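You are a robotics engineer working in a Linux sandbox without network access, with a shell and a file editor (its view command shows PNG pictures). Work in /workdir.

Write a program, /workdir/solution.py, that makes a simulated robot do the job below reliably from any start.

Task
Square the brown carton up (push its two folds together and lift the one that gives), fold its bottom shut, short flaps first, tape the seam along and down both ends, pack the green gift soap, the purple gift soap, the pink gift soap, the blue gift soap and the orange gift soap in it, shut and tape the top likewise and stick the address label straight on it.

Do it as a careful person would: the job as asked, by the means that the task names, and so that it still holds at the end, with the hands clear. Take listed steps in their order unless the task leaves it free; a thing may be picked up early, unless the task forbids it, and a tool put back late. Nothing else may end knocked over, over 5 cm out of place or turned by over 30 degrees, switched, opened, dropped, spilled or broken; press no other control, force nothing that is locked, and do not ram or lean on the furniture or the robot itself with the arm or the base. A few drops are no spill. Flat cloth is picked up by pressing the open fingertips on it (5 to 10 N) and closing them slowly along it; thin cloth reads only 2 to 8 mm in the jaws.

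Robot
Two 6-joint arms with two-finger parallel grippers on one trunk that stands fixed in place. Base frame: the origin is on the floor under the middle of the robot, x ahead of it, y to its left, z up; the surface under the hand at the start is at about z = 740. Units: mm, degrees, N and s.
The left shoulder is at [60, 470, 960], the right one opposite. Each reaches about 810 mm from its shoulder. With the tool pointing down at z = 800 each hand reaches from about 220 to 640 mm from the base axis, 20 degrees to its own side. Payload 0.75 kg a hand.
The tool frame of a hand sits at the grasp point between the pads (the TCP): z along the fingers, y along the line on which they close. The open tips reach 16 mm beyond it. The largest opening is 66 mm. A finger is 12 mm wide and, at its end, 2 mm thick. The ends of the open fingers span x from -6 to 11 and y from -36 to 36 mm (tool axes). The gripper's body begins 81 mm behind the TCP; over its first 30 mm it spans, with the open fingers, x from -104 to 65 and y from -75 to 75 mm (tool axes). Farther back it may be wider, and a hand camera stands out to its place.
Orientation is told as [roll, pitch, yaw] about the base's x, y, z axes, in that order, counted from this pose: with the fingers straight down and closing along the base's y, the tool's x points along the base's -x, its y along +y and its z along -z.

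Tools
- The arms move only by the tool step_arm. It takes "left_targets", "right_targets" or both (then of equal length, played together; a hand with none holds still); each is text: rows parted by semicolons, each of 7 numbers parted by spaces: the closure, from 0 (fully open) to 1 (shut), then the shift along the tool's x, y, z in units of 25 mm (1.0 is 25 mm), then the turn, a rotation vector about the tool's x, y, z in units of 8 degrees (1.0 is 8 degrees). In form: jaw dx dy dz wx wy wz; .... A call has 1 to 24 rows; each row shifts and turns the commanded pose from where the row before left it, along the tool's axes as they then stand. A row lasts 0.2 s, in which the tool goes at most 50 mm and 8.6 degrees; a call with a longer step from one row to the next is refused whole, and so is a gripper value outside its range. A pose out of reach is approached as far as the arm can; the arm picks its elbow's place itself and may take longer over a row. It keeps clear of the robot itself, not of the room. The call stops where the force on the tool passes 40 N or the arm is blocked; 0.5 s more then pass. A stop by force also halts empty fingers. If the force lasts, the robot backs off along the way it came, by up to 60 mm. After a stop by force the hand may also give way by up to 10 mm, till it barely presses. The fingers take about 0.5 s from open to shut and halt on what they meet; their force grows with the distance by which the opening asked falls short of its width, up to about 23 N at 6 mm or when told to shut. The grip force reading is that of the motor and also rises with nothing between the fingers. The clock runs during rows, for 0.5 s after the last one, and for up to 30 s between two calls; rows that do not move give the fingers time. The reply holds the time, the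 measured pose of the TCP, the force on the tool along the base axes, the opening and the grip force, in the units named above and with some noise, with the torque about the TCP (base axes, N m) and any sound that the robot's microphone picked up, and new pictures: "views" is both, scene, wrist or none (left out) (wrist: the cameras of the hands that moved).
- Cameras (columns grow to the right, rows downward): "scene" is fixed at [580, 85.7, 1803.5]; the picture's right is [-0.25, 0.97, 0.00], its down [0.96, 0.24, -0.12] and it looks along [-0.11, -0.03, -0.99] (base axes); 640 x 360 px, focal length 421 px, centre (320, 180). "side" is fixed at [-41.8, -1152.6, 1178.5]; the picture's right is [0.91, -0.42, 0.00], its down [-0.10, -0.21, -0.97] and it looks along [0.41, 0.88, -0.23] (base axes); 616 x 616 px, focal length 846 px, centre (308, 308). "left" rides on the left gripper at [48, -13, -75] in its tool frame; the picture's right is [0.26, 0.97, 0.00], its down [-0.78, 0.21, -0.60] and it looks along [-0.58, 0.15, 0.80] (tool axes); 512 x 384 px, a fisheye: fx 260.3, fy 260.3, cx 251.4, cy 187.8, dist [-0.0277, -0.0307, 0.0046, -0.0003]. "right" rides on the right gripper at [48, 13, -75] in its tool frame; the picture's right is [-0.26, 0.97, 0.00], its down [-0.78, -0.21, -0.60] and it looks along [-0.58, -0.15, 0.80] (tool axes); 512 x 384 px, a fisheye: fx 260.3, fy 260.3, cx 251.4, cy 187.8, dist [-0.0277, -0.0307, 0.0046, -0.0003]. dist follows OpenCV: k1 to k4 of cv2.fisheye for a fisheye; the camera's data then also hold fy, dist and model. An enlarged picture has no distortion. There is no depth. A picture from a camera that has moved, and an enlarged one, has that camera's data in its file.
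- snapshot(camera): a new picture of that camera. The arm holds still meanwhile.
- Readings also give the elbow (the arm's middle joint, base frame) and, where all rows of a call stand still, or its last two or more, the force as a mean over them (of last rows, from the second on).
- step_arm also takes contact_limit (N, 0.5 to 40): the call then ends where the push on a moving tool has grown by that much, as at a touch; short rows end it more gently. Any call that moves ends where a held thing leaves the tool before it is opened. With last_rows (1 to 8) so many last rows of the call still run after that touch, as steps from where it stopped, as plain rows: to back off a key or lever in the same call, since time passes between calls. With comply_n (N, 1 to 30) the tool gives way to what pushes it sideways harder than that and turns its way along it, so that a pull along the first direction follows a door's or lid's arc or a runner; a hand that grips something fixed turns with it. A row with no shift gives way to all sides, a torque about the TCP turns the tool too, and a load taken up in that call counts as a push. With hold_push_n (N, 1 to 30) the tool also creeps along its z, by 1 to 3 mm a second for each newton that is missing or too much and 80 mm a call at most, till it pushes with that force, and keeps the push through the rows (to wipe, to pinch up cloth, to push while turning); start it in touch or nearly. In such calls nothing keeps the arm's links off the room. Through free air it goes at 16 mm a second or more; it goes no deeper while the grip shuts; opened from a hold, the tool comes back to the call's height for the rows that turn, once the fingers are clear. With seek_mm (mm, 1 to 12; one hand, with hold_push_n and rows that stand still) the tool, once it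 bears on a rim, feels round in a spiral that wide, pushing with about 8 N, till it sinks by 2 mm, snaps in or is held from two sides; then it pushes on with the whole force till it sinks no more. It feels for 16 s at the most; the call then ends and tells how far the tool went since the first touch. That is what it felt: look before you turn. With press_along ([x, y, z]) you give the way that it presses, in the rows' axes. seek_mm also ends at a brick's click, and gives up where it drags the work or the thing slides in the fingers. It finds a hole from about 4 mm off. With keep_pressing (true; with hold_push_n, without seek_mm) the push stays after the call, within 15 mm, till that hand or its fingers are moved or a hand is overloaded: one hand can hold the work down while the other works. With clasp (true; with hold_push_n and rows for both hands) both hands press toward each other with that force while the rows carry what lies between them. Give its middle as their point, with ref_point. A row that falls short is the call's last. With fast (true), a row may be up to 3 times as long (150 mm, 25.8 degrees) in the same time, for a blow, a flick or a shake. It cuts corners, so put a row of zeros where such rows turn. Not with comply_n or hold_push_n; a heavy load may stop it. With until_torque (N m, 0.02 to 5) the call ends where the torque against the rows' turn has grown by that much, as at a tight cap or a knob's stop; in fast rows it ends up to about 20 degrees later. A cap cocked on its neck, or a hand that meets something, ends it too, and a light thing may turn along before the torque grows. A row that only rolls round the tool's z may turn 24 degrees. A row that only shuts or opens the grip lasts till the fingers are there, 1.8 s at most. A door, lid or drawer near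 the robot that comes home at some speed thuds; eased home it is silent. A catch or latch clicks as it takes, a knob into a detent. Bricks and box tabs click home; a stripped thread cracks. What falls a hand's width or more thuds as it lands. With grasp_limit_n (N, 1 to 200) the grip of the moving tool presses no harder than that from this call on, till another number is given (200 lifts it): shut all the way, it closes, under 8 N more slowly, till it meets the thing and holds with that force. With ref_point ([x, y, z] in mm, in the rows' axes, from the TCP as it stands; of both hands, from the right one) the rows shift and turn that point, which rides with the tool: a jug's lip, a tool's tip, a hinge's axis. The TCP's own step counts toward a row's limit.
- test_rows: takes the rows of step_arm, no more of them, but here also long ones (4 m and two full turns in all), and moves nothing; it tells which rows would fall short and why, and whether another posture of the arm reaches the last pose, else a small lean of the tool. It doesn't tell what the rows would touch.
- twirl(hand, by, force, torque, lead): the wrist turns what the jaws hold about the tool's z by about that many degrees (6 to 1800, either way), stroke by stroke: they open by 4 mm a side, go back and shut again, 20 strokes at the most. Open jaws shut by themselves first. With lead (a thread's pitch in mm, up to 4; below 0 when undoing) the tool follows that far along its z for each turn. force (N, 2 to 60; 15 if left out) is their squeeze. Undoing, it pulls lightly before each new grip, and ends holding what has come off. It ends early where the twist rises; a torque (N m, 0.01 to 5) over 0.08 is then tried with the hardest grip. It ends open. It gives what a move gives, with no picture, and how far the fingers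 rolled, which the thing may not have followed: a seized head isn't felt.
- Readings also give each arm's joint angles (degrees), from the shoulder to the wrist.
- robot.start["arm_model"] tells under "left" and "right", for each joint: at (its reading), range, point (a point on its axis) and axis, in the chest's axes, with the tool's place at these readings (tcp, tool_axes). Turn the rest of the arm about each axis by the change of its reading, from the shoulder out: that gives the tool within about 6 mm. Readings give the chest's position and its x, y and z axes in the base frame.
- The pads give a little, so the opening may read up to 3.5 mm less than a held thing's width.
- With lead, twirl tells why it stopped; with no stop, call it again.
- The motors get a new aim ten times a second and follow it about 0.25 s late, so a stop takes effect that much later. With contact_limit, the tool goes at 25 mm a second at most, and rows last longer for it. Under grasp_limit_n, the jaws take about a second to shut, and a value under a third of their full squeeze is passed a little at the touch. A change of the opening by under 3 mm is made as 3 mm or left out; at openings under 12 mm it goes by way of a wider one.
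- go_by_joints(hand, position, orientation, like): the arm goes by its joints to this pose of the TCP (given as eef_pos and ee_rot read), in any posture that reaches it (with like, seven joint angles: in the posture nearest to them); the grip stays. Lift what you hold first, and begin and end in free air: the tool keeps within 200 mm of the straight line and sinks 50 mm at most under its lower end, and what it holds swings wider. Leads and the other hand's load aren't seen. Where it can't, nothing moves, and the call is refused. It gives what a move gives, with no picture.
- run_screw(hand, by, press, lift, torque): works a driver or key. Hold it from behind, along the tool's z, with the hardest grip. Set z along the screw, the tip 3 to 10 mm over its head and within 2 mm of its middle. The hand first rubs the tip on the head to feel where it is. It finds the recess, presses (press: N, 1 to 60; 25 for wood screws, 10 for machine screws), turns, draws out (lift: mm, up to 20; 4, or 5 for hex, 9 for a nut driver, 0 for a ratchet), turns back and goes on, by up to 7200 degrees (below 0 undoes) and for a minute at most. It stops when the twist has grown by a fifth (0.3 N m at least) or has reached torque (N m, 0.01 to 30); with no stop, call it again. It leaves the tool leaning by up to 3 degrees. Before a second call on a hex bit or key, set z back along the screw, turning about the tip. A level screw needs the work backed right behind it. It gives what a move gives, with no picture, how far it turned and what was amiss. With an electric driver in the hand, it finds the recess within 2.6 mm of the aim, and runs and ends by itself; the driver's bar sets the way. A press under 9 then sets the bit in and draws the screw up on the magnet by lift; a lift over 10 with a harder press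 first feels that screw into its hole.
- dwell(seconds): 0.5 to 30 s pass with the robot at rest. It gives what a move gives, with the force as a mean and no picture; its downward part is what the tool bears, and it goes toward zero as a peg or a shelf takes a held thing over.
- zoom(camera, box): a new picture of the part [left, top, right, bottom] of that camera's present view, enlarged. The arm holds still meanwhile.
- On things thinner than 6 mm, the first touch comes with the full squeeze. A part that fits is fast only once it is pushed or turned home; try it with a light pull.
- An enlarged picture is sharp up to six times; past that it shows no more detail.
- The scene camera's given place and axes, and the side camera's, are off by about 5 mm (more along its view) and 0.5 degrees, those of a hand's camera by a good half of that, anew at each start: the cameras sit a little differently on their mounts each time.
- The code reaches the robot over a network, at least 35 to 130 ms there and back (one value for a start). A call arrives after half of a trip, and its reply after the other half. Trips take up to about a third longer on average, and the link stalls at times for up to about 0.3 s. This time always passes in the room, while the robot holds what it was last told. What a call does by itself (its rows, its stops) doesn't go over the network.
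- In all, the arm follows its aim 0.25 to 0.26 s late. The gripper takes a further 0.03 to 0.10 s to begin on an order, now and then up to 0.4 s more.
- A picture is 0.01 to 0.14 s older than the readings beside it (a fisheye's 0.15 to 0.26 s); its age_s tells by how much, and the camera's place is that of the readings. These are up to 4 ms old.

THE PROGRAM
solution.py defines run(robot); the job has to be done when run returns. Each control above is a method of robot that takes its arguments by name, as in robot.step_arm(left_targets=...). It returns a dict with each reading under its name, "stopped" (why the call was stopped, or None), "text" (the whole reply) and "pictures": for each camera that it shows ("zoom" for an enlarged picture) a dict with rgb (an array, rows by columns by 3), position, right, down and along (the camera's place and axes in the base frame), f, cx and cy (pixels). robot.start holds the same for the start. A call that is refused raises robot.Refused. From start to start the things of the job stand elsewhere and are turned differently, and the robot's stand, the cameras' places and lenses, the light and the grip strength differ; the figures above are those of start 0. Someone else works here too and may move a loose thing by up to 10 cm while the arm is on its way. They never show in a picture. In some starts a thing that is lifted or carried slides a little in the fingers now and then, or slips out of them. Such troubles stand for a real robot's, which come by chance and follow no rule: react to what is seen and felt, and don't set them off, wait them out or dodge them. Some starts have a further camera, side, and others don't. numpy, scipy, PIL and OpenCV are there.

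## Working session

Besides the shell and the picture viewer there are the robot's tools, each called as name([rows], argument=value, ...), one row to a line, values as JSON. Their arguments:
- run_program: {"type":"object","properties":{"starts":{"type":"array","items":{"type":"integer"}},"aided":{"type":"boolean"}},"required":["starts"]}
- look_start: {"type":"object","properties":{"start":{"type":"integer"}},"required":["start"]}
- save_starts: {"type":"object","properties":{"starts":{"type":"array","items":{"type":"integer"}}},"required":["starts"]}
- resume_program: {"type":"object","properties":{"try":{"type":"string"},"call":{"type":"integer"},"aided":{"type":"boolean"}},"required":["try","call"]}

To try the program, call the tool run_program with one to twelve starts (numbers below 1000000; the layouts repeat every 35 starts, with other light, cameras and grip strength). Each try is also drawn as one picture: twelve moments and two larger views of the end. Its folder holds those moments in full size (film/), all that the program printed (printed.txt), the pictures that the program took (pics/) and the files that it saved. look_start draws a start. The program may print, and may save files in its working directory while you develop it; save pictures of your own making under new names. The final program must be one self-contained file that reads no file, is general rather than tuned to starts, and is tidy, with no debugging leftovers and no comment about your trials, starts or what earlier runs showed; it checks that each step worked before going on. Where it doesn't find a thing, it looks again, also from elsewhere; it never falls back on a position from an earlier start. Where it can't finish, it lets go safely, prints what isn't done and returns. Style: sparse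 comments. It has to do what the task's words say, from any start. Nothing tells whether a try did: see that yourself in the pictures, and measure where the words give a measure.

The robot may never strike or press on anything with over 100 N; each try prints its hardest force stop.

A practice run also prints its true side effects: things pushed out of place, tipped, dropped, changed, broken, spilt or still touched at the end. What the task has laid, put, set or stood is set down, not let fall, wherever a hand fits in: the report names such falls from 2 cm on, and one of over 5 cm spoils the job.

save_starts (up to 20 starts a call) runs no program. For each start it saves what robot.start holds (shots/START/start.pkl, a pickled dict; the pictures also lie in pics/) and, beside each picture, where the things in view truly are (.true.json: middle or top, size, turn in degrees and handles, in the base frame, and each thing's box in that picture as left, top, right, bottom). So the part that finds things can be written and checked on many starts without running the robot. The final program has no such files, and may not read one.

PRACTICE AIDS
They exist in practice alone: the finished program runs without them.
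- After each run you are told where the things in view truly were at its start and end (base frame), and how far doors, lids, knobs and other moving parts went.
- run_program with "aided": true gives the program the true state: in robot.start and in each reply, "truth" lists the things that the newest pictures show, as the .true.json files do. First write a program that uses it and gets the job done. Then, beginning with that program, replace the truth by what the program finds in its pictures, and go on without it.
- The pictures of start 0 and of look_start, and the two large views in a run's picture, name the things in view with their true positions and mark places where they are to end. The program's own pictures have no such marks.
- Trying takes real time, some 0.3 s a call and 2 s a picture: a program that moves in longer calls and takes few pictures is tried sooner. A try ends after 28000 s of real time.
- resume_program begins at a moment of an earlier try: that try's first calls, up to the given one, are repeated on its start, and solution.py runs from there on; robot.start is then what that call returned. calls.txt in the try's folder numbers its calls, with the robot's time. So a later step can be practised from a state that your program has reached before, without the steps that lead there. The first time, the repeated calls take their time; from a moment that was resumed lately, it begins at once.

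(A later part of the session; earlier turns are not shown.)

```bash
cd /workdir && cat f/h_job.py f/i_run.py
```

```text
    # ----------------------------------------------------------------------------- turning it over

    def turn_over(self):
        if self.carton.stance == ON_FLAPS:
            self.clasp(Carton(ON_END, self.turning_place + vec(0, 30, 0), 90), self.carton.middle - self.carton.u * 15, 0)
        if self.carton.stance == ON_END:
            self.clasp(Carton(STANDING, self.turning_place, 90), self.carton.middle - self.carton.u * 24, 90)

    def clasp(self, goal, middle, roll):
        """Roll the carton by a quarter turn between the right hand's open tips and the left hand's shut ones."""
        box = self.carton

        def pose(arm, part, gap=None, back=0):
            swing = (goal.angle - box.angle) * part
            at = middle - arm.side * box.n * (78 + back)
            way = To(at, turn(box.n, roll) @ aim(box.angle, 13), 0)
            if gap is not None:
                way = box.tumbled(box.top + (goal.top - box.top) * part, rot_z(swing) @ turn(box.n, -90 * part), gap)(way)
            if arm is self.right:
                return way
            square = box.angle + swing + 180
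            return To(way.at, aim(square + np.clip(wrap(bearing(way.at - arm.shoulder) - square), -25, 25), 13), 1)

        def carry(arm):
            steps = [(0, None)] + [(part, 22) for part in np.linspace(0, 1, 13)] + [(1, -1)]
            return [pose(arm, part, gap).pushing(7 * arm.side * heading(box.angle + (goal.angle - box.angle) * part))
                    for part, gap in steps]

        for arm in self.rig.arms:
            arm.approach(pose(arm, 0, back=30), *carry(arm), back=UP * 90)
        self.rig.move({arm: [pose(arm, 0, back=10)] for arm in self.rig.arms})
        self.rig.trim(*self.rig.arms)
        self.rig.move({arm: carry(arm)[:1] for arm in self.rig.arms}, speed=25)
        self.rig.move({arm: carry(arm)[1:] for arm in self.rig.arms}, speed=55, spin=20)
        self.rig.move({arm: [pose(arm, 1, -1, 3).pushing(ZERO), pose(arm, 1, 5, 22)] for arm in self.rig.arms}, speed=40)
        self.rig.move({arm: [pose(arm, 1, 110, 40)] for arm in self.rig.arms})
        self.look(goal, corner=4, flaps=8)

    def drag(self, place, angle):
        """Slide the open carton by its near short flap."""
        box, arm = self.carton, self.left
        goal = box.moved(place, angle)
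        if norm(goal.top - box.top) < 12 and abs(goal.angle - box.angle) < 5:
            return
        arm.tip = ZERO
        way = [To(box.at(LONG, 0, 36) * (1 - t) + goal.at(LONG, 0, 36) * t,
                  aim(box.angle + (goal.angle - box.angle) * t + 180, 80)) for t in np.linspace(0, 1, 7)]
        arm.approach(way[0].by(UP * 75).shut(.35), *way, back=UP * 20)
        arm.go(way[0])
        arm.grip(1, rows=4, grasp_limit_n=200)
        if not 1 < arm.gap < 8:
            raise Trouble("the flap is not in the jaws")
        arm.move(*way[1:], speed=50, spin=15)
        self.rig.follow({arm: way[-1:]}, tolerance=2.5)
        arm.move(To(jaw=.35, push=ZERO), To(), To())
        arm.shift(UP * 80)
        arm.empty()
        self.look(goal, flaps=10)

    def splay(self):
        """Break in the creases of the long flaps, which are too stiff to fold without shifting the carton."""
        box = self.carton

        def pose(arm, stage, length=44):
            out = np.interp(stage, range(4), (0, 62, -20, 10) if arm is self.left else (0, 58, 30, 30))
            swing = turn(box.u, -arm.side * out)
            return To(box.at(42 + arm.side * 33, -arm.side * SHORT, -2) + swing @ UP * length, swing @ aim(box.angle - 90, 88))

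        def bend(first, last):
            self.rig.move({arm: [pose(arm, stage) for stage in np.linspace(first, last, 9)[1:]]
                           for arm in self.rig.arms}, spin=20)

        for arm in self.rig.arms:
            arm.tip = ZERO
            arm.approach(pose(arm, 0, 115).shut(.3), *(pose(arm, stage / 2) for stage in range(5)), back=UP * 20)
        self.rig.move({arm: [pose(arm, 0)] for arm in self.rig.arms})
        self.rig.trim(*self.rig.arms)
        self.rig.move({arm: [To(jaw=1)] * 4 for arm in self.rig.arms}, grasp_limit_n=200)
        if not all(1 < arm.gap < 8 for arm in self.rig.arms):
            raise Trouble("a flap is not in the jaws")
        for stage in range(3):
            bend(stage, stage + 1)
            self.rig.wait(2 if stage < 2 else .5)
        self.rig.move({arm: [To(jaw=.45)] * 3 + [pose(arm, 3, 115)] for arm in self.rig.arms})
        for arm in self.rig.arms:
            arm.shift(UP * 40)
            arm.empty()
        self.look(box.folded(*SPLAYED), flaps=(8, 8, 20, 20))

    # ------------------------------------------------------------------------------------- packing

    def pack(self, colour):
        box, arm = self.carton, self.left
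        along, lean, rise = SLOTS[colour]

        def above(z, dip=75):
            return To(level(box.at(along, -22, 0), z), turn(box.n, lean) @ aim(box.angle + 180, dip))

        way = [above(955, 60), above(892, 73), above(830 + rise)]
        grip, dip = self.take_soap(colour, way)
        try:
            arm.move(grip.by(UP * 45).shut(), grip.by(UP * 175).shut(), way[0], speed=150)
            self.rig.trim(arm)
            arm.move(*way[1:])
            arm.move(above(753 + rise + 29 * cos(lean) + 25 * sin(abs(lean)) + 39 * sin(75 - dip)), speed=50)
        except Trouble:
            if 43 < arm.gap < 55:
                arm.move(To(level(arm.at, 955)), grip.by(UP * 175).shut(), grip.by(UP * 30).shut())
            raise
        if not 43 < arm.gap < 55:
            raise Trouble(f"the {colour} soap slipped")
        arm.grip(.11)
        arm.load = 0
        arm.move(To(arm.goal.at - arm.rot[:, 2] * 20), *way[1::-1])
        arm.empty()
        del self.soaps[colour]
        self.look(box.folded(*SPLAYED), flaps=8)

    def take_soap(self, colour, way):
        arm, soap = self.left, self.find_soap(colour)
        arm.tip = ZERO
        grip, dip = self.soap_grip(soap, way)
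        arm.approach(grip.by(UP * 62), grip, grip.by(UP * 175), *way, back=UP * 53)
        picture = self.eye.glance(arm)
        seen = refined(picture, soap, SOAP, 14, 12)
        if not seen:
            raise Trouble(f"the {colour} soap is not under the hand")
        grip = soap.carrying(grip, seen)
        arm.go(grip.by(UP * 24), speed=60)
        arm.lower(grip)
        arm.grip(1, rows=6, grasp_limit_n=12)
        if not 43 < arm.gap < 55:
            raise Trouble(f"the {colour} soap is not in the jaws")
        arm.load = .11
        return grip, dip

    def find_soap(self, colour):
        """The soap that lies nearest to where this one was seen last."""
        def finder(picture):
            others = [soap.middle for name, soap in self.soaps.items() if name != colour]
            soaps = [soap for soap in find_soaps(picture, near, 150)
                     if all(norm(soap.middle - other) > 12 for other in others)]
            return min(soaps, key=lambda soap: norm(soap.middle - near), default=None)

        near = self.soaps[colour].middle
        self.rig.tuck()
        self.soaps[colour] = self.eye.find(f"the {colour} soap", finder, near, 320)
        return self.soaps[colour]

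    def soap_grip(self, soap, way):
        """The most upright grip across the soap that the arm can reach and carry on from."""
        def pose(azimuth, dip, side):
            return To(soap.at(0, 0, -2), aim(azimuth, dip) @ turn(vec(1, 0, 0), side), 0)

        def cost(choice):
            grip = pose(*choice)
            outline = grip.at + HAND_OUTLINE @ grip.rot.T
            return (10 * max(norm(arm.wrist(grip)) - REACH, 0) + 60 * any(outline[:, 2] < self.carton.roof(outline, 6))
                    - choice[1] + 2 * abs(choice[2]) + 15 * grip.rot[1, 2])

        arm = self.left
        for choice in sorted(product((soap.angle, soap.angle + 180), (75, 68, 62, 56), (0, 8, -8, 15, -15, 22, -22)),
                             key=cost):
            grip = pose(*choice)
            if any(least > 8 for least, _ in arm.postures([grip.by(UP * 115), grip, grip.by(UP * 175), *way])):
                return grip, choice[1]
        raise Trouble("a soap is out of reach")

    # ---------------------------------------------------------------------------- folding the top

    def fold_top(self):
        """The soaps stop the short flaps at level, so they have to be held until a long flap is over them."""
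        box, left, right, pose = self.carton, self.left, self.right, self.on_long_flap
        if box.flaps[2] < 25 or box.flaps[:2].min() < 45:
            for arm, angle in zip(self.rig.arms, box.flaps[2:]):
                if angle > -18:
                    self.open_long_flap(arm, angle)
            self.hold_short_flaps()
            left.approach(pose(left, -32, 50, 22), pose(left, 85, 50), back=UP * 70)
            self.rig.follow({left: [pose(left, angle, 50) for angle in np.linspace(-30, 72, 8)]})
            right.shift(right.rot[:, 2] * -40, UP * 110 - box.n * 40)
            right.empty()
        else:
            left.approach(pose(left, 35, 50, 15), pose(left, 85, 50), back=UP * 70)
        self.rig.follow({left: [pose(left, 72, 50), pose(left, 86, 50)]})
        left.move(self.brace().by(UP * 3).pushing(-3 * UP), speed=60)
        left.hold_down(self.brace(), 16)
        right.approach(pose(right, -32, off=22), pose(right, 85), back=UP * 70 - box.u * 20)
        self.rig.follow({right: [pose(right, angle) for angle in np.linspace(-30, 86, 9)]})
        self.leave_long_flaps()

    def open_long_flap(self, arm, angle):
        """If it leans in at all, it bars the short flaps."""
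        box = self.carton
        way = [To(box.at(20, -arm.side * SHORT, -2) + flap_point(arm.side * box.n, stage, length, off),
                  aim(box.angle + 90 - 90 * arm.side, 80), 1)
               for stage, length, off in ((angle, 62 + max(angle, 0) / 2, -28), (0, 60, -8), (-20, 60, -8), (-40, 58, -8))]
        arm.approach(*way, back=UP * 60)
        self.rig.follow({arm: way[1:]}, tries=1)
        arm.move(way[2].pushing(ZERO), way[2].by(UP * 70))

    def hold_short_flaps(self):
        """Each hand folds one in; then the right hand's open fingers wedge between the two."""
        box, left, right = self.carton, self.left, self.right

        def pose(arm, angle):
            length = np.interp(angle, (40, 100), (48, 56 if arm is right else 38))
            at = (box.at(-arm.side * LONG, -10, -6)
                  + flap_point(arm.side * box.u, max(angle, 0), length, np.interp(angle, (-20, 0, 90), (25, 8, 2))))
            if arm is left:
                return To(at, aim(box.angle - 90, 47), 1)
            return To(at, frame(tan(15) * box.n - UP, box.u), 0)

        right.tip = vec(0, -33, 16)
        for arm in self.rig.arms:
            arm.approach(pose(arm, -20), pose(arm, 50), pose(arm, 100), back=UP * 80)
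        self.rig.follow({arm: [pose(arm, angle) for angle in np.linspace(0, 100, 7)] for arm in self.rig.arms})
        self.rig.follow({right: [To(box.at(along, -10, -18)) for along in (-44, -34)]}, tolerance=3)
        right.move(To(box.at(-34, -10, -26), push=-14 * UP))
        left.shift(box.u * 55 + UP * 55, box.n * 30 + UP * 60)

    # ----------------------------------------------------------------------------------- labelling

    def stick_label(self):
        untouched = self.pinch is None
        if untouched or not self.label_at(self.label_place()):
            if untouched or self.label_at(self.label):
                self.take_label()
            self.lay_label()
        self.press_label()

    def label_place(self, up=1):
        return Thing(self.carton.at(0, LABEL_ACROSS, up), self.carton.angle - 90)

    def label_at(self, place):
        return find_label(self.eye.close_up(place.middle, 260), place.middle, 70, place.angle)

    def take_label(self):
        """Pinch the corner that juts out over the feeder, and peel the label off."""
        label, arm = self.find_label(self.label.middle, 120), self.right
        arm.empty()
        arm.tip = ZERO
        grips = [To(label.at(*LABEL_GRIP, 2), frame(aim(label.angle + azimuth, 16)[:, 2], UP), .65)
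                 for azimuth in range(75, 100, 5)]
        starts = [grip.by(-50 * grip.rot[:, 2]) for grip in grips]
        arm.travel(starts[1].by(UP * 130), starts[1], grips[1])
        start = arm.first_allowed(starts)
        grip = start.by(50 * start.rot[:, 2])
        arm.go(start)
        arm.go(grip, speed=40)
        arm.grip(1, rows=5, grasp_limit_n=200)
        self.label, self.pinch = label, grip.shut()
        arm.held = np.array([(label.at(a, b) - grip.at) @ grip.rot for a in (-57, 57) for b in (-38, 38)])
        arm.shift(UP * 20, UP * 50 - heading(label.angle) * 10, speed=30)
        arm.shift(UP * 100)

    def lay_label(self):
        """Lay it beside the seam, far end first, and hold that end down while the jaws let go."""
        box, arm, other, above = self.carton, self.right, self.left, self.label_place(47)
        arm.tip = ZERO
        hover = self.label.carrying(self.pinch, above)
        hover = hover._replace(rot=turn(box.n, -10) @ hover.rot)
        pin = To(box.at(-25, LABEL_ACROSS, 0), aim(bearing(box.top - other.shoulder) - 4, 46), 1)
        other.travel(pin.by(UP * 100 + box.n * 120), pin)
        arm.approach(hover, hover.by(-UP * 35), back=UP * 95)
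        held = refined(self.eye.close_up(box.top, 300), above, drooping_label(hover.at[2]), 20, 15)
        if not held:
            raise Trouble("the label is not in the jaws")
        laid = held.carrying(arm.pose(arm.q), self.label_place(12))
        arm.go(laid.by(UP * 20), laid, speed=30)
        other.go(pin.by(UP * 30))
        other.move(pin.pushing(-8 * UP), speed=30)
        arm.grip(.85)
        arm.move(To(laid.at - 36 * box.n, turn(box.u, 12) @ laid.rot), speed=25)
        arm.grip(1)
        other.shift(UP * 40, UP * 50 + box.n * 110)
        arm.shift(UP * 110)
        self.look()
        if not self.label_at(self.label_place()):
            raise Trouble("the label has not stayed on the carton")

    def press_label(self):
        box, arm, place = self.carton, self.right, self.label_place()
        arm.empty()
        label = self.find_label(place.middle, 70, place.angle)
        dabs = [To(label.at(along, across), aim(box.angle, 72), 1) for along, across in (
            (0, 0), (0, 26), (-44, 26), (-44, 0), (-44, -24), (0, -24), (44, -24), (44, 0), (44, 26))]
        arm.approach(dabs[0].by(UP * 15), *dabs, back=UP * 90)
        for dab in dabs:
            arm.move(dab.by(UP * 10), dab.pushing(-7 * UP), To(), dab.by(UP * 10).pushing(ZERO), speed=50)
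        arm.shift(UP * 90)
        self.look()
        if abs(self.find_label(label.middle, 70, label.angle).angle - self.label_place().angle) > 8:
            raise Trouble("the label is askew")


def flap_point(inward, angle, length, off):
    """From a flap's hinge to a point `off` outside its face, when it is folded in by `angle`."""
    return length * (inward * sin(angle) + UP * cos(angle)) + off * (UP * sin(angle) - inward * cos(angle))


SPLAYED = (0, 0, -4, -29)
SLOTS = dict(zip(WRAPPERS, ((-52, -20, 0), (52, 20, 0), (0, 0, 0), (-50, -18, 30), (50, 18, 30))))
LABEL_GRIP, LABEL_ACROSS = (-49, -24), -32


def run(robot):
    job = Job(robot)
    steps = job.steps()
    for index, (_, step) in enumerate(steps):
        try:
            job.attempt(step)
        except Trouble as trouble:
            with suppress(Trouble):
                job.rig.tuck()
            print(f"Stopped, as {trouble}. Not done:", "; ".join(name for name, _ in steps[index:]))
            return
    print("The carton is packed, taped and labelled.")
```

```bash
cd /workdir && cat f/c_pic.py f/d_fit.py f/e_see.py
```

```text
# ---------------------------------------------------------------------------------------- pictures

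class Picture:
    def __init__(self, data, error=np.zeros(6)):
        self.rgb = np.asarray(data["rgb"])
        self.place = vec(*data["position"]) + error[:3]
        self.axes = np.array([data[name] for name in ("right", "down", "along")], float) @ turn(error[3:]).T
        self.focal, self.centre = data["f"], vec(data["cx"], data["cy"])

    def pixel(self, points):
        local = (points - self.place) @ self.axes.T
        return self.centre + self.focal * local[..., :2] / np.maximum(local[..., 2:], 1)

    def scale(self, point):
        """Pixels to the millimetre."""
        return self.focal / ((point - self.place) @ self.axes[2])

    def point(self, pixels, z):
        rays = (pixels - self.centre) / self.focal @ self.axes[:2] + self.axes[2]
        return self.place + rays * (z - self.place[2]) / rays[..., 2:]

    def colours(self, points):
        return cv2.remap(self.rgb, np.float32(self.pixel(points)), None, cv2.INTER_LINEAR,
                         borderMode=cv2.BORDER_REPLICATE).astype(np.float32)


def grid(centre, angle, half_length, half_width, step):
    """Level points round `centre`: rows follow each other along `angle`, columns to the left of it."""
    along, across = (np.arange(-half, half + step / 2, step)[:, None] for half in (half_length, half_width))
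    return centre + (along * heading(angle))[:, None] + across * heading(angle + 90)


def polygon(corners, shape):
    mask = np.zeros(shape, np.uint8)
    cv2.fillConvexPoly(mask, cv2.convexHull(np.round(corners * 16).astype(np.int32)), 255, cv2.LINE_AA, 4)
    return mask.astype(np.float32) / 255


class Eye:
    """The scene camera. It is tied to the arms by the fingertips that it has seen."""

    SPREAD = np.r_[[6] * 3, [.5] * 3, [1.3, .4, .4, 3, 1.7, 3] * 2]
    SHOWN = ((67, 51, 69, -72, 81, 73), (76, 47, 87, -99, 52, 85), (61, 42, 98, 26, -32, 27),
             (41, 58, 64, -102, -71, 18), (29, 35, 101, -81, -53, 47))

    def __init__(self, rig):
        self.rig, self.error = rig, np.zeros(6)
        self.whole = rig.robot.start["pictures"]["scene"]
        self.sights = []

    def overview(self):
        return Picture(self.rig.call("snapshot", camera="scene")["pictures"]["scene"], self.error)

    def zoom(self, point, span):
        whole = Picture(self.whole, self.error)
        size = vec(*whole.rgb.shape[1::-1])
        half = size / 2 * min(span * whole.scale(point) / size[1], 1)
        middle = np.clip(whole.pixel(point), half, size - half)
        box = [int(value) for value in (*middle - half, *middle + half)]
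        return self.rig.call("zoom", camera="scene", box=box)["pictures"]["zoom"]

    def close_up(self, point, span):
        return Picture(self.zoom(point, span), self.error)

    def glance(self, arm):
        """A picture of what lies before a hand's fingers."""
        data = self.rig.call("zoom", camera=arm.name, box=[76, 30, 436, 300])["pictures"]["zoom"]
        (tcp, rot, _), (read_tcp, read_rot, _) = arm.forward(arm.q), arm.forward(arm.q - arm.zero)
        place, twist = vec(*data["position"]), rot @ read_rot.T
        return Picture(data, np.r_[tcp + twist @ (place - read_tcp) - place, turn_between(np.eye(3), twist)])

    def from_hand(self, point):
        arm = min(self.rig.arms, key=lambda arm: norm(point - arm.shoulder) + 1000 * arm.busy)
        rot = aim(bearing(point - arm.shoulder), 86)
        arm.empty()
        arm.travel(To(point + rot @ vec(130, 0, -160), rot, 0))
        arm.grip(0, rows=1)
        picture = self.glance(arm)
        self.rig.tuck(arm)
        return picture

    def find(self, name, finder, point, span):
        """What `finder` makes of a picture of a place; failing that, of a wider one, then of one from a hand."""
        for view in (lambda: self.close_up(point, span), lambda: self.close_up(point, 1.5 * span),
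                     lambda: self.from_hand(point)):
            found = finder(view())
            if found:
                return found
        raise Trouble(f"{name} was not found")

    def survey(self):
        def tied(arm):
            return sum(sight[0] is arm for sight in self.sights) >= 3

        for arm in self.rig.arms:
            for q in () if tied(arm) else self.SHOWN:
                self.show(arm, q)
            self.rig.tuck(arm)
            if not tied(arm):
                raise Trouble(f"the scene camera did not see the {arm.name} fingers")

    def show(self, arm, q):
        arm.row = arm.row._replace(jaw=0)
        arm.glide(arm.route(vec(*q)))
        arm.grip(0, rows=1)
        data = self.zoom(arm.at, 190)
        pixels = find_fingertips(Picture(data, self.error), *arm.forward(arm.q)[:2])
        if pixels is not None:
            self.sights.append((arm, arm.q, data, pixels))
            self.refit()

    def refit(self):
        def misfit(errors):
            self.error, self.rig.left.zero, self.rig.right.zero = np.split(errors * self.SPREAD, 3)
            misses = []
            for arm, q, data, pixels in self.sights:
                tcp, rot, _ = arm.forward(q)
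                picture = Picture(data, self.error)
                first, second = (picture.pixel(tcp + OPEN_TIPS @ rot.T) - pixels) / picture.scale(tcp)
                misses += [*(first + second) / 2, *(first - second)]
            return np.r_[errors, 2.5 * np.arcsinh(np.array(misses) / 2.5)]

        misfit(least_squares(misfit, np.zeros(18)).x)


OPEN_TIPS = np.array([(2.7, -34, 13.3), (2.7, 34, 13.3)])


def find_fingertips(picture, tcp, rot):
    """The pixels of the open fingers' two tips, dark against wood or card."""
    scale = picture.scale(tcp)
    half, span, play = (int(mm * scale) for mm in (30, 45, 4))
    warmth = picture.rgb @ np.float32([1, 0, -.8])
    places, matches = picture.pixel(tcp + OPEN_TIPS @ rot.T), []
    for side, tip, place in zip((-1, 1), OPEN_TIPS, places):
        def finger(length, grow):
            sections = ((grow, 5, -1, 1), (-length, 5 + .35 * length, .07 * length - 1, .48 * length + 1))
            corners = [(a * (x + grow), side * y, z) for z, x, inside, outside in sections
                       for a in (-1, 1) for y in (inside - grow, outside + grow)]
            return polygon(picture.pixel(tcp + (tip + corners) @ rot.T) - place + half, (2 * half + 1,) * 2)

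        inner, outer = finger(16, 0), finger(16, 3) * (1 - finger(40, 0))
        patch = cv2.getRectSubPix(warmth, (2 * (half + span) + 1,) * 2, tuple(place))
        low, high = np.percentile(patch, [3, 80])
        behind = np.clip((patch - low) / (high - low) * 4 - 1.5, 0, 1).astype(np.float32)
        matches.append(cv2.matchTemplate(behind, outer / outer.sum() - inner / inner.sum(), cv2.TM_CCORR))
    both = sum(cv2.dilate(match, np.ones((2 * play + 1,) * 2)) for match in matches)
    near = polygon(cv2.minMaxLoc(both)[3] + (play + 1) * vec((-1, -1), (-1, 1), (1, -1), (1, 1)), both.shape)
    peaks = [cv2.minMaxLoc(match * near) for match in matches]
    if min(peak[1] for peak in peaks) > .55:
        return places + np.array([peak[3] for peak in peaks]) - span


# --------------------------------------------------------------------------- shapes seen in pictures

class Edges:
    """How strongly, and which way, edges run in a picture; shapes made of quadrangles are fitted to it."""

    def __init__(self, picture, near):
        self.picture, self.scale = picture, picture.scale(near)
        tones = np.log(cv2.GaussianBlur(picture.rgb.astype(np.float32), (0, 0), max(.7 * self.scale, .7)) + 12)
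        tones += 1.5 * (tones - tones.mean(axis=2, keepdims=True))
        down, right = np.gradient(tones, axis=(0, 1))
        strength = (right ** 2 + down ** 2).sum(axis=2)
        field = np.dstack([(down ** 2 - right ** 2).sum(axis=2), -2 * (right * down).sum(axis=2)])
        self.field = field / (strength + 8 * np.median(strength))[..., None]

    def visible(self, quads):
        """Sample places on the edges that nothing hides: the corners between which they lie, and where."""
        corners = quads.reshape(-1, 3)
        ends = np.roll(np.arange(len(corners)).reshape(-1, 4), -1, axis=1).ravel()
        counts = (norm(corners[ends] - corners, axis=1) / 8).astype(int) + 1
        first = np.repeat(np.arange(len(corners)), counts)
        part = np.concatenate([(np.arange(count) + .5) / count for count in counts])[:, None]
        points = corners[first] + (corners[ends[first]] - corners[first]) * part
        rays = self.picture.place - points
        rays /= norm(rays, axis=1, keepdims=True)
        seen = ~np.tril(norm(points[:, None] - points, axis=2) < 3.5, -1).any(axis=1)
        for origin, one, _, other in quads:
            sides = np.broadcast_to(np.column_stack([one - origin, other - origin]), (len(points), 3, 2))
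            hit = np.linalg.solve(np.dstack([sides, 1e-6 - rays]), (points - origin)[..., None])[..., 0]
            seen &= (np.abs(hit[:, :2] - .5).max(axis=1) > .495) | (hit[:, 2] < 2.5)
        return first[seen], ends[first][seen], part[seen]

    def scores(self, quads, samples, field):
        first, second, part = samples
        pixels = self.picture.pixel(quads.reshape(len(quads), -1, 3)).astype(np.float32)
        x, y = (pixels[:, second] - pixels[:, first]).transpose(2, 0, 1)
        found = cv2.remap(field, pixels[:, first] + np.dstack([x, y]) * part.astype(np.float32), None, cv2.INTER_LINEAR)
        return ((x * x - y * y) * found[..., 0] + 2 * x * y * found[..., 1]) / (x * x + y * y + 4)

    def fit(self, shape, guess, span, lever):
        """The state within `span` of `guess` in which `shape` fits best, and how well (up to 1).

        `lever` tells how many millimetres the edges move for each unit of the state.
        """
        random = np.random.default_rng(0)
        count = int(np.clip(np.prod(np.maximum(span * lever / 2.5, 1)[:4]), 300, 40000))
        states, best = guess + span * random.uniform(-1, 1, (count, len(guess))), guess
        for blur in (5, 4, 3, 3, 2, 2, 1.5, 1.5, 1, 1, 1, 1):
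            samples = self.visible(shape(best[None])[0])
            field = cv2.GaussianBlur(self.field, (0, 0), blur * self.scale)
            scores = np.concatenate([self.scores(shape(some), samples, field).mean(axis=1)
                                     for some in np.array_split(states, len(states) // 300)])
            order = np.argsort(-scores * (1 - .1 * (((states - guess) / (span + 1e-6)) ** 2).mean(axis=1)))
            elite, best = states[order[:10 + int(10 * blur)]], states[order[:4]].mean(axis=0)
            best = best if blur < 2 else elite[0]
            steps = random.normal(size=(500, len(guess))) * random.uniform(0, blur, (500, 1)) / lever
            states = np.vstack([elite, np.clip(np.resize(elite, steps.shape) + steps, guess - span, guess + span)])
        return best, scores[order[0]]


def placed(points, states):
    """Points of a shape in the base frame, for states that begin with x, y and a turn."""
    x, y, angle = states[:, :3, None, None].transpose(1, 0, 2, 3)
    along, across, z = np.moveaxis(points, -1, 0)
    return np.stack([x + along * cos(angle) - across * sin(angle), y + along * sin(angle) + across * cos(angle),
                     z + 0 * x], axis=-1)


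def prism(outline, bottom, top):
    return [[(*a, bottom), (*b, bottom), (*b, top), (*a, top)] for a, b in zip(outline, np.roll(outline, -1, axis=0))]


def block(length, width, bottom, top):
    """The shape of a block's top and sides; with no height, of a sheet."""
    ring = np.array([(-1, -1), (1, -1), (1, 1), (-1, 1)]) * vec(length, width) / 2
    quads = [[(*corner, top) for corner in ring]] + (prism(ring, bottom, top) if top > bottom else [])
    return lambda states: placed(np.array(quads), states)


def drooping_label(z):
    """The shape of the label when one end is held at this height."""
    corners = np.array([[(-57, -38, z), (53, -38, z - 26), (53, 38, z - 30), (-57, 38, z - 3)]])
    return lambda states: placed(corners, states)


LYING, ON_FLAPS, ON_END, STANDING = "lying", "on its flaps", "on its end", "standing"
LONG, SHORT, DEEP, FLAP, TAPE = 111.5, 76.5, 48, 75, 48


class Carton:
    """Where the carton is and how it is folded. On the table, `u` runs along it and `n` across it.

    Its state is x, y, the bearing of n, the angle between its walls, and how far the upper flaps at
    +u, -u, +n and -n are folded in. A lying carton is placed by the middle of its lowest wall.
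    """

    LEVER = vec(1, 1, 2, 1.8, 1, 1, 1, 1)

    def __init__(self, stance, place, angle, corner=90, flaps=(0, 0, 0, 0)):
        self.stance, self.angle, self.corner, self.flaps = stance, angle, corner, vec(*flaps)
        self.state = vec(place[0], place[1], angle, corner, *flaps)
        self.taped = all(self.flaps == 90)
        self.n, self.u = heading(angle), heading(angle + 90)
        self.height = {LYING: 0, ON_FLAPS: 2 * DEEP + FLAP - 2, ON_END: 2 * LONG, STANDING: 2 * DEEP - 1}[stance]
        self.top = level(place, TABLE + self.height)
        self.corners = self.panels(self.state[None]).reshape(-1, 3)
        self.middle = self.corners.reshape(4, 12, 3)[:, :4].mean(axis=(0, 1))

    def at(self, along, across, up):
        return self.top + self.u * along + self.n * across + UP * up

    def moved(self, place, angle):
        return Carton(self.stance, place, angle, self.corner, self.flaps)

    def folded(self, *flaps):
        return Carton(self.stance, self.top, self.angle, self.corner, flaps)

    def panels(self, states):
        count, quads = len(states), []
        lower = np.full(count, 0 if self.stance in (LYING, ON_FLAPS) else 90)
        for upper, (out, depth, half, hinge) in zip(states[:, 4:].T, (
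                (vec(1, 0, 0), LONG, SHORT, DEEP - 5), (vec(-1, 0, 0), LONG, SHORT, DEEP - 5),
                (vec(0, 1, 0), SHORT, LONG, DEEP - 1), (vec(0, -1, 0), SHORT, LONG, DEEP - 1))):
            side, foot = np.cross(UP, out), np.tile(out * (depth - 1), (count, 1))
            quads.append([foot + side * a * (half - 1) + UP * b * hinge for a, b in ((-1, -1), (1, -1), (1, 1), (-1, 1))])
            for way, angle in ((UP, upper[:, None]), (-UP, lower[:, None])):
                bare = FLAP - TAPE / 2 * (self.taped and half == LONG and way is UP)
                root, flap = foot + way * hinge, bare * (way * cos(angle) - out * sin(angle))
                quads.append([root + side * a * (half - 4) + b * flap for a, b in ((-1, 0), (1, 0), (1, 1), (-1, 1))])
        u, n, h = np.array(quads).transpose(3, 2, 0, 1)
        corner = states[:, 3, None, None]
        if self.stance == LYING:
            n = n + SHORT - 1
            points = h, u - n * cos(corner), TABLE + 3 + n * sin(corner) + np.minimum(n, 4) * cos(corner)
        elif self.stance == ON_END:
            points = n, -h, TABLE + LONG + u
        else:
            points = n * sin(corner), u - n * cos(corner), self.top[2] - DEEP + 1 + h
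        return placed(np.stack(points, axis=-1), states)

    def tumbled(self, place, rot, gap):
        """A function that takes a pose along as the carton is turned by `rot` and held `gap` above `place`."""
        middle = level(place, TABLE + gap - ((self.corners - self.middle) @ rot.T)[:, 2].min())
        return lambda pose: pose._replace(at=middle + rot @ (pose.at - self.middle), rot=rot @ pose.rot)

    def roof(self, points, clearance=35):
        """How high a hand must stay over these places."""
        local, corners = ((p - self.top) @ np.array([self.u, self.n]).T for p in (points, self.corners))
        outside = np.maximum(corners.min(axis=0) - local, local - corners.max(axis=0)).max(axis=1)
        return np.where(outside < clearance, self.corners[:, 2].max() + .63 * clearance, 0)

    def fitted(self, edges, shift, swing, corner=0, flaps=0):
        span = np.r_[shift, shift, swing, corner, np.ones(4) * flaps * (not self.taped)]
        state, score = edges.fit(self.panels, self.state, span, self.LEVER)
        return Carton(self.stance, state, state[2], state[3], state[4:].round()), score


# ------------------------------------------------------------------------------ things on the table

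LABEL_TOP, HANDLE_HEIGHT, HUB_TOP, SOAP_TOP = 824, 778, 807, 779
WRAPPERS = {"green": 85, "purple": 295, "pink": 345, "blue": 220, "orange": 22}


def mean_over(image, step, angle, along, across):
    """At each cell of a grid, the image's mean over a turned rectangle that is given from that cell."""
    half = int(norm([np.abs(along).max(), np.abs(across).max()]) / step) + 1
    corners = np.array([rot_z(angle) @ vec(a, b, 0) for a in along for b in across])[:, 1::-1]
    kernel = polygon(corners / step + half, (2 * half + 1,) * 2)
    return cv2.filter2D(image, -1, kernel / kernel.sum())


def lighter_than_around(image, step, angle, parts, length, width):
    around = [mean_over(image, step, angle, along, across) for s in (-1, 1) for along, across in (
        (s * vec(length / 2 + 3, length / 2 + 10), vec(-.4, .4) * width),
        (vec(-.45, .45) * length, s * vec(width / 2 + 3, width / 2 + 10)))]
    inside = [mean_over(image, step, angle, vec(*part), vec(-.4, .4) * width) for part in parts]
    return np.min(inside, axis=0) - np.mean(around, axis=0) - np.std(around, axis=0)


SOAP = block(77, 49, SOAP_TOP - 28, SOAP_TOP - 1)
HANDLE = block(129, 21, HANDLE_HEIGHT - 15, HANDLE_HEIGHT + 15)


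def refined(picture, thing, shape, shift=8, swing=10, least=.25):
    guess = vec(*thing.middle[:2], thing.angle)
    state, score = Edges(picture, thing.middle).fit(shape, guess, vec(shift, shift, swing), vec(1, 1, .7))
    return Thing(level(state, thing.middle[2]), state[2]) if score > least else None


def find_label(picture, near, span, angle=0):
    """The white label, with its length within 20 degrees of `angle`."""
    points, angles = grid(near, 0, span, span, 3), angle + np.arange(-20, 21, 5)
    white = np.log(picture.colours(points)[..., 2] + 30)
    contrast = np.array([lighter_than_around(white, 3, a, ((-50, 0), (0, 50)), 114, 76) for a in angles])
    which, *cell = np.unravel_index(contrast.argmax(), contrast.shape)
    if contrast.max() > .15:
        return refined(picture, Thing(points[tuple(cell)], angles[which]), block(114, 76, near[2], near[2]))


def find_gun(picture, near):
    """The lying tape gun: the middle of its red handle, and the way from there along it to the roller."""
    points = grid(level(near, HANDLE_HEIGHT), 0, 280, 200, 2)
    red, green, blue = picture.colours(points).transpose(2, 0, 1)
    mask = ((green < .6 * red) & (green - blue < .22 * (red - blue)) & (red > 35)).astype(np.uint8)
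    mask = cv2.morphologyEx(cv2.morphologyEx(mask, cv2.MORPH_CLOSE, np.ones((2, 2))), cv2.MORPH_OPEN, np.ones((3, 3)))
    handles, hubs = [], []
    for contour in cv2.findContours(mask, cv2.RETR_EXTERNAL, cv2.CHAIN_APPROX_SIMPLE)[0]:
        (column, row), sides, _ = cv2.minAreaRect(contour)
        middle, (width, length) = points[0, 0] + 2 * vec(row, column, 0), 2 * np.sort(sides)
        if 105 < length < 165 and 14 < width < 52:
            handles.append(middle)
        elif 58 < width and length < 88:
            hubs.append(picture.point(picture.pixel(middle), HUB_TOP))
    for handle, hub in product(handles, hubs):
        if 108 < norm((hub - handle)[:2]) < 145:
            gun = Thing(handle, bearing(hub - handle) - atan(29, 122))
            return refined(picture, gun, HANDLE, 6, 2)


def find_soaps(picture, near, span):
    """Soaps, by their two bare ends, which are lighter than what lies round them."""
    points, angles = grid(level(near, SOAP_TOP), 0, span, span, 3), np.arange(0, 180, 7.5)
    light = np.log(picture.colours(points)[..., 1] + 20)
    contrast = np.array([lighter_than_around(light, 3, a, ((-36, -26), (26, 36)), 78, 50) for a in angles])
    soaps = []
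    while contrast.max() > .15:
        which, *cell = np.unravel_index(contrast.argmax(), contrast.shape)
        soap = Thing(points[tuple(cell)], angles[which])
        contrast[:, norm(points - soap.middle, axis=2) < 50] = 0
        soaps.append(refined(picture, soap, SOAP, least=.42))
    return [soap for soap in soaps if soap]


def likeness(picture, soap):
    """How much of each wrapper's hue the soap's band shows; glare makes all of them small."""
    rgb = picture.colours(grid(soap.middle, soap.angle, 19, 20, 2))
    hue, saturation, _ = cv2.cvtColor(rgb, cv2.COLOR_RGB2HSV).reshape(-1, 3).T
    return np.array([np.mean(saturation * np.exp(-(wrap(hue - other) / 30) ** 2)) for other in WRAPPERS.values()])


def taped_part(picture, carton):
    """How much of the seam is covered by the tape, which is more orange or shinier than the card beside it."""
    tones = np.log(picture.colours(grid(carton.top, carton.angle + 90, 100, 60, 2)) + 10)
    contrast = np.median(tones[:, 21:40], axis=1) - np.median(tones[:, np.r_[:13, -13:0]], axis=1)
    return np.mean(norm(contrast, axis=1) > .11)


def find_bounds(picture, carton):
    """How far ahead the table begins, and the foot of the card that stands behind the carton."""
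    middle = level(vec(470, carton.at(-75, 0, 0)[1]), TABLE)
    points = grid(middle, 0, 300, 420, 2)
    red, _, blue = cv2.blur(picture.colours(points), (7, 3)).transpose(2, 0, 1)
    x, on_carton = points[:, 0, 0], norm(points - carton.top, axis=2) < 80
    warm = red - blue > .72 * np.median((red - blue)[on_carton])
    grey = 1 - blue / (red + 1) < .72 * np.median((1 - blue / (red + 1))[on_carton])
    grey &= (x > carton.top[0] + 60)[:, None]
    grey[-1] = True
    foot, beside = x[grey.argmax(axis=0)][130:-130], points[0, 130:-130, 1] - middle[1]
    lines = np.array(list(product(x, np.arange(-15, 16))))
    near = np.maximum(4 - np.abs(lines[:, :1] - tan(lines[:, 1:]) * beside - foot), 0)
    ahead, angle = lines[(near * (foot < x[-1])).sum(axis=1).argmax()]
    return np.median(x[warm.argmax(axis=0)]), Thing(vec(ahead, middle[1], TABLE), angle)
```

```bash
cd /workdir && cat mk3.sh dev/over.py dev/log.py dev/ed.py dev/cl dev/tr.sh dev/tl.sh dev/all.sh; ls dev | tr '\n' ' '; ls runs | tail -30 | tr '\n' ' '
```

```text
#!/bin/bash
# mk3.sh 'args of drive'
cd /workdir; cat f/*.py dev/over.py dev/log.py $2 > solution.py; printf "\ndef run(robot): drive(robot,$1)\n" >> solution.py; python3 -m py_compile solution.py
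# ---- development overlay (not part of the final program)
import pickle as _pk, os as _os, json as _js, time as _tm, traceback as _tb
np.set_printoptions(precision=1, suppress=True, linewidth=170)
class Dev:
    r=None; n=0; truth={}; t=0; t0=_tm.time(); tag=''; meta=None
_LOG=open('log.txt','w',buffering=1); import builtins as _bi
def print(*a): _bi.print(*a,file=_LOG)
_call=Rig.call
def _logged(self,tool,**k):
    Dev.n+=1; f=getattr(self.robot,tool)
    class P:
        Refused=self.robot.Refused
        def __getattr__(s,name):
            def g(**kw):
                r=f(**kw); Dev.t=r.get('time_s',Dev.t); Dev.r=r if 'left_force' in r else Dev.r
                for t in r.get('truth',None) or []: Dev.truth[t['name'].replace('brown carton ','')]=dict(t,t=Dev.t,n=Dev.n)
                for cam,p in (r.get('pictures') or {}).items():
                    _os.makedirs('shot',exist_ok=True)
                    _pk.dump(dict({a:b for a,b in p.items() if a!='rgb'},png=cv2.imencode('.png',p['rgb'][...,::-1])[1],camera=kw.get('camera'),truth=r.get('truth'),tag=Dev.tag,meta=Dev.meta),open(f'shot/{Dev.n:04d}.pkl','wb'))
                for ln in r['text'].split('\n'):
                    if tool not in ('zoom','snapshot','test_rows') and ln.strip() and not ln.startswith(('time_s','left_','right_','chest ','stopped in','left joints allow','right joints allow')): print(f'#{Dev.n} NOTE',ln[:150])
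                if r['stopped']: print(f'#{Dev.n} STOP',r['stopped'][:80])
                for h in ('left','right'):
                    if tool=='step_arm' and h+'_targets' in kw and (r['stopped'] or norm(r[h+'_force'])>27): print(f'#{Dev.n} FORCE',h[0],round(norm(r[h+'_force'])),np.round(r[h+'_force']),np.delete(r[h+'_joint angles'],2).round(),[f'{f.name}' for f in _tb.extract_stack()[-12:-3] if f.name not in ('g','move','play','call','told','attempt','drive','run','<lambda>','_logged')][-3:])
                return r
            return g
    robot=self.robot; self.robot=P()
    try: return _call(self,tool,**k)
    finally: self.robot=robot
Rig.call=_logged

# ---- development logging
import io as _io, sys as _sys
def fresh(k,age=1): t=Dev.truth.get(k); return t if t and Dev.n-t['n']<age else None
def true_middle():
    for a,b in (('brown carton','back wall'),('left wall','right wall')):
        if fresh(a,4) and fresh(b,4):
            p,q=vec(*Dev.truth[a]['centre']),vec(*Dev.truth[b]['centre']); return (p+q)/2,p-q,a[0]
    return None,None,None
def hinges():
    K=('right wall','right bottom flap','left bottom flap','front bottom flap','back bottom flap','right top flap','left top flap','front top flap','back top flap')
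    v=[f"{Dev.truth[k]['now']:.0f}" if fresh(k,4) else '?' for k in K]; return f"w{v[0]} b[{' '.join(v[1:5])}] t[{' '.join(v[5:])}]"
def say(*a): print(f'#{Dev.n}',*a)
_look=Job.look
def look(s,*expected,**k):
    Dev.tag='look '+Dev.step; e=expected[0] if expected else s.carton; Dev.meta=dict(stance=e.stance,state=e.state,freedom=k,error=s.eye.error)
    c=_look(s,*expected,**k); m,d,w=true_middle(); Dev.meta=None; Dev.tag=Dev.step; err=''
    if m is not None:
        Dev.off=m-c.middle; err=f'true-est {Dev.off}'
        if abs(d[2])<20 and norm(d)>100 and c.stance!=LYING: err+=f' {wrap(bearing(d)-c.angle,90):.0f}'
    say('look',c.stance[:6],c.state.round().astype(int),'moved',(c.state-e.state)[:3].round().astype(int),err,hinges()); return c
Job.look=look
def peek(job,point,span):
    "a picture for me only"
    side=job.rig.robot_pictures.get('side')
    if side is None: return job.eye.zoom(point,span)
    p=Picture(side); h=min(span*p.scale(point)/2,308); m=np.clip(p.pixel(point),h,616-h); job.rig.call('zoom',camera='side',box=[int(v) for v in (*m-h,*m+h)])
def true_gun(arm):
    g=fresh('red tape gun')
    if not g: return None,None
    hp=vec(*g['handles'][0]); d=vec(*g['centre'])-hp; G0=arm.rot@Dev.held.axes
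    def f(r):
        G=turn(r)@G0; return np.r_[G@vec(93.5,17.5,0)-d,2*(acos(G[2,2])-g['tilt']),.03*r]
    G=turn(least_squares(f,ZERO+.01).x)@G0
    return hp+G@vec(232.5,-33,0),G
_move=Arm.move
def move(s,*w,**k):
    _move(s,*w,**k)
    if Dev.zs is not None: Dev.zs.append('%.1f/%.0f'%(s.at[2]-740,Dev.r[s.name+'_force'][2]))
    if _sys._getframe(1).f_code.co_name=='lift_fold' and k.get('speed')==40: Dev.lift.append('%.0f/%.1f/%.0f,%.0f'%(s.rig.left.force[2],s.rig.left.at[2]-740,s.lag[1],s.lag[2]))
    if Dev.gun and norm(s.tip)>100:
        j=Dev.job; b=j.carton; peek(j,s.at+UP*40,380); X,G=true_gun(s); f=lambda v:vec(v@b.u,v@b.n,v[2])
        say('gun goal',f(s.goal.at-b.top).round(),'read',f(s.at-b.top).round(),'F%.0f g%.1f'%(norm(s.row.push),s.gap),*(() if X is None else ('true',f(X-Dev.off*vec(1,1,0)-b.top).round(),'tool',((X-Dev.off*vec(1,1,0)-s.at)@s.rot).round(),'tilt %.0f lean %.0f swing %.0f'%(atan(-f(G[:,0])[0],-G[2,0]),acos(G[2,2])-90,wrap(bearing(G[:,2])-b.angle+180)))))
Arm.move=move
_feel=Arm.feel
def feel(s,*a,**k):
    Dev.zs=[]
    try: x=_feel(s,*a,**k); return x
    finally: say('felt',s.name,' '.join(Dev.zs)); Dev.zs=None
Dev.zs=None
Arm.feel=feel
_grip=Arm.grip
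def grip(s,jaw,*a,**k):
    _grip(s,jaw,*a,**k)
    if jaw==1: say('gap',s.gap,'N',Dev.r[s.name+'_finger_force'],'lag',s.lag)
Arm.grip=grip
_follow=Rig.follow
def follow(s,ways,**k):
    n=Dev.n; _follow(s,ways,**k); b=s.carton; f=lambda v:vec(v@b.u,v@b.n,v[2]).round()
    if Dev.peek: peek(Dev.job,b.top+UP*30,420)
    say('followed',Dev.n-n,*[f'{a.name[0]} at {f(a.at-b.top)} lag {f(a.lag)} push {f(a.row.push)}' for a in ways],*([hinges()] if Dev.peek else []))
Rig.follow=follow
def traced(name):
    f=getattr(Job,name)
    def g(s,*a,**k):
        r=f(s,*a,**k); say('end',name,*[f'{x.name[0]}z{x.at[2]:.0f}' for x in s.rig.arms if x.busy]); return r
    setattr(Job,name,g)
for _n in 'pin hold_shut take_gun put_gun'.split(): traced(_n)
class _P(_pk.Pickler):
    def persistent_id(s,o):
        if o is Dev.robot: return 'robot'
        if isinstance(o,type) and globals().get(o.__name__) is o and o.__module__==Job.__module__: return o.__name__
class _U(_pk.Unpickler):
    def persistent_load(s,i): return Dev.robot if i=='robot' else globals()[i]
Dev.peek=False; Dev.step=''; Dev.gun=False; Dev.off=ZERO
def drive(robot,resume=None,last=99,peeks=False):
    "resume=(run folder, step index)"
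    Dev.robot=robot; first=0; Dev.peek=peeks
    if resume:
        import glob
        first=resume[1]; Dev.n,Dev.off,job=_U(open(glob.glob(f"/workdir/runs/{resume[0]}_start{_os.getcwd().split('_start')[1]}/ck{first}.pkl")[0],'rb')).load()
        for a in job.rig.arms: a.read(robot.start)
        job.carton=job.rig.carton
    else:
        job=Job(robot); job.rig.robot_pictures=robot.start['pictures']
    Dev.job=job
    for i,(name,step) in list(enumerate(job.steps()))[first:last+1]:
        _P(open(f'ck{i}.pkl','wb')).dump((Dev.n,Dev.off,job)); Dev.step=Dev.tag=name; say('==',i,name,f't{Dev.t:.0f} real{_tm.time()-Dev.t0:.0f}')
        def told():
            try: return step()
            except Trouble as e:
                say('TROUBLE',str(e)[:150],[f'{f.name}:{f.lineno}' for f in _tb.extract_tb(e.__traceback__)[1:5]],*[f'{a.name[0]}{a.at.round()} gap{a.gap}' for a in job.rig.arms])
                try: peek(job,job.carton.middle,600); job.eye.overview(); say(hinges())
                except Exception: pass
                raise
        try: job.attempt(told)
        except Exception as e:
            say('FAILED',repr(e),[f'{f.name}:{f.lineno}' for f in _tb.extract_tb(e.__traceback__)[1:6]])
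            try: peek(job,job.carton.middle,600); job.eye.overview(); say(hinges())
            except Exception: pass
            return
        if i==0: say('zero',job.left.zero,job.right.zero,'bounds',round(job.edge),round(job.right_bound),round(job.left_bound),job.rig.card,'n',len(job.eye.sights))
    say('DONE',f't{Dev.t:.0f} real{_tm.time()-Dev.t0:.0f}')


_refined=refined
def refined(picture,thing,shape,*a,**k):
    r=_refined(picture,thing,shape,*a,**k)
    if picture.place[2]<1300 and len(a)==2 and a[0]>10: say('glance',None if r is None else ((r.middle-thing.middle)[:2].round(),round(r.angle-thing.angle)))
    return r
_tp=taped_part
def taped_part(*a): r=_tp(*a); say('taped %.2f'%r); return r
_rt=Job.run_tape
def run_tape(s,gun,ends): _rt(s,gun,ends); say('ends',ends)
Job.run_tape=run_tape
_fl=find_label
def find_label(picture,near,*a):
    r=_fl(picture,near,*a); say('label',r and ((r.middle-near)[:2].round(),round(r.angle-(a[1] if len(a)>1 else 0),1))); return r

_lf=Job.lift_fold
def lift_fold_(s,f):
    Dev.lift=['dip%.0f %.0f/%.1f'%(acos(s.left.rot[2,2])-90,s.left.force[2],s.left.at[2]-740)]
    try: _lf(s,f)
    finally: say('lift',*Dev.lift)
Job.lift_fold=lift_fold_

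_bel=Gun.believe
def believe(s,st): Dev.held=s; _bel(s,st)
Gun.believe=believe
def gun_line(g):
    s,b=g.arm,g.box; X,G=true_gun(s); f=lambda v:vec(v@b.u,v@b.n,v[2])
    out=['goal',f(s.goal.at-b.top).round(),'read',f(s.at-b.top).round(),'F%.0f g%.1f'%(norm(s.row.push),s.gap)]
    if X is not None: out+=['true',f(X-Dev.off*vec(1,1,0)-b.top).round(),Rotation.from_matrix(s.rot.T@G@GUN_IN_HAND.T).as_euler('yzx',True).round(),'tls %.0f %.0f %.0f'%(atan(-f(G[:,0])[0],-G[2,0]),acos(G[2,2])-90,wrap(bearing(G[:,2])-b.angle+180))]
    return out
_see=Gun.see
def see(s,face):
    Dev.meta=dict(q=s.arm.q,zero=s.arm.zero,error=s.eye.error,box=s.box.state,off=Dev.off,prior=s.state); Dev.tag='gun'; Dev.score=0
    try: r=_see(s,face)
    finally: Dev.meta=None; Dev.tag=Dev.step
    say('see',face,s.state.round(),'%.2f'%Dev.score,*gun_line(s)); return r
Gun.see=see
_fit=Edges.fit
def fit_(s,*a): r=_fit(s,*a); Dev.score=r[1]; return r
Edges.fit=fit_
_st=Gun.stroke
def stroke(s,*a):
    r=_st(s,*a); n=s.sounds.count('rip'); peek(Dev.job,s.arm.at+UP*40,380); say('stroke',a,r,n,*gun_line(s)); return r
Gun.stroke=stroke
import os; os.chdir('/workdir')
def sub(f,a,b,n=1):
    if '/' not in f: f=[ 'f/'+x for x in sorted(os.listdir('f')) if x.startswith(f) and x.endswith('.py')][0]
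    s=open(f).read(); assert s.count(a)>=1,(f,a)
    assert n!=1 or s.count(a)==1,('many',f,a)
    open(f,'w').write(s.replace(a,b))
def cut(f,a,b,new):
    "replace from a up to (not including) b"
    f=[ 'f/'+x for x in sorted(os.listdir('f')) if x.startswith(f) and x.endswith('.py')][0]
    s=open(f).read(); i=s.index(a); j=s.index(b,i+1) if b else len(s); open(f,'w').write(s[:i]+new+s[j:])
#!/bin/bash
sed 's/np.float64//g; s/array//g; s/\. / /g; s/\.\]/]/g; s/\[ */[/g; s/  */ /g; s/NOTE heard://' | cut -c1-${1:-170}
#!/bin/bash
# tr.sh run : troubles and endings
for d in /workdir/runs/$1_start*; do echo "--- ${d##*_}"; grep -E "TROUBLE|FAILED|DONE|STOP|taped|ends|label|Error" $d/log.txt | grep -v "== " | cut -c1-${2:-190} | sed 's/np.float64//g; s/array//g' | awk '{k=$2 $3 $4 $5 $6; if(c[k]++<2)print}'; done
#!/bin/bash
# tl.sh run start from-step [lines] : compact log
grep -A${4:-400} "== $3 " /workdir/runs/$1_start$2/log.txt | sed 's/np.float64//g; s/array//g; s/\. / /g; s/\.\]/]/g; s/\[ */[/g; s/  */ /g; s/gun goal/G/; s/NOTE heard://; s/ lean / /; s/ swing / /; s/ read / /; s/out of reach, approached as far as the arm can//' | cut -c1-150
#!/bin/bash
cd /workdir/dev; export OMP_NUM_THREADS=1
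python3 dry2.py $(seq 0 17) > /tmp/d1.txt 2>&1 & python3 dry2.py $(seq 18 34) > /tmp/d2.txt 2>&1; wait; cat /tmp/d1.txt /tmp/d2.txt | cut -c1-260
all.sh bounds.pkl ck.py cl design.py dry1.py dry2.py dry_extra.py ed.py fake.py film.py fit1.py lay.py ld.py log.py mv.py one.py over.py probe.py rectm.py show.py t_D.py t_box.py t_deck.py t_dip.py t_far.py t_gl.py t_gl2.py t_gun.py t_gun2.py t_gun3.py t_lab.py t_last.py t_last2.py t_look.py t_q5.py t_sc.py t_sc2.py t_seam.py t_seat.py t_snd.py t_so.py t_tail.py t_tail2.py t_tp.py t_wall.py tips.py tips2.py tips3.py tl.py tl.sh tr.sh v1.py v2.py v3.py v4.py v5.py v6.py v7.py x1.py x2.py x3.py x4.py x5.py x6.py x7.py 120_start67 120_start68 121_start41 122_start41 123_start41 124_start103 124_start35 124_start44 124_start50 124_start51 124_start54 124_start60 124_start63 124_start66 124_start69 124_start97 124_start99 125_start69 126_start35 126_start36 126_start37 126_start38 126_start45 126_start47 126_start48 126_start63 126_start67 126_start69 126_start97 126_start99 
```

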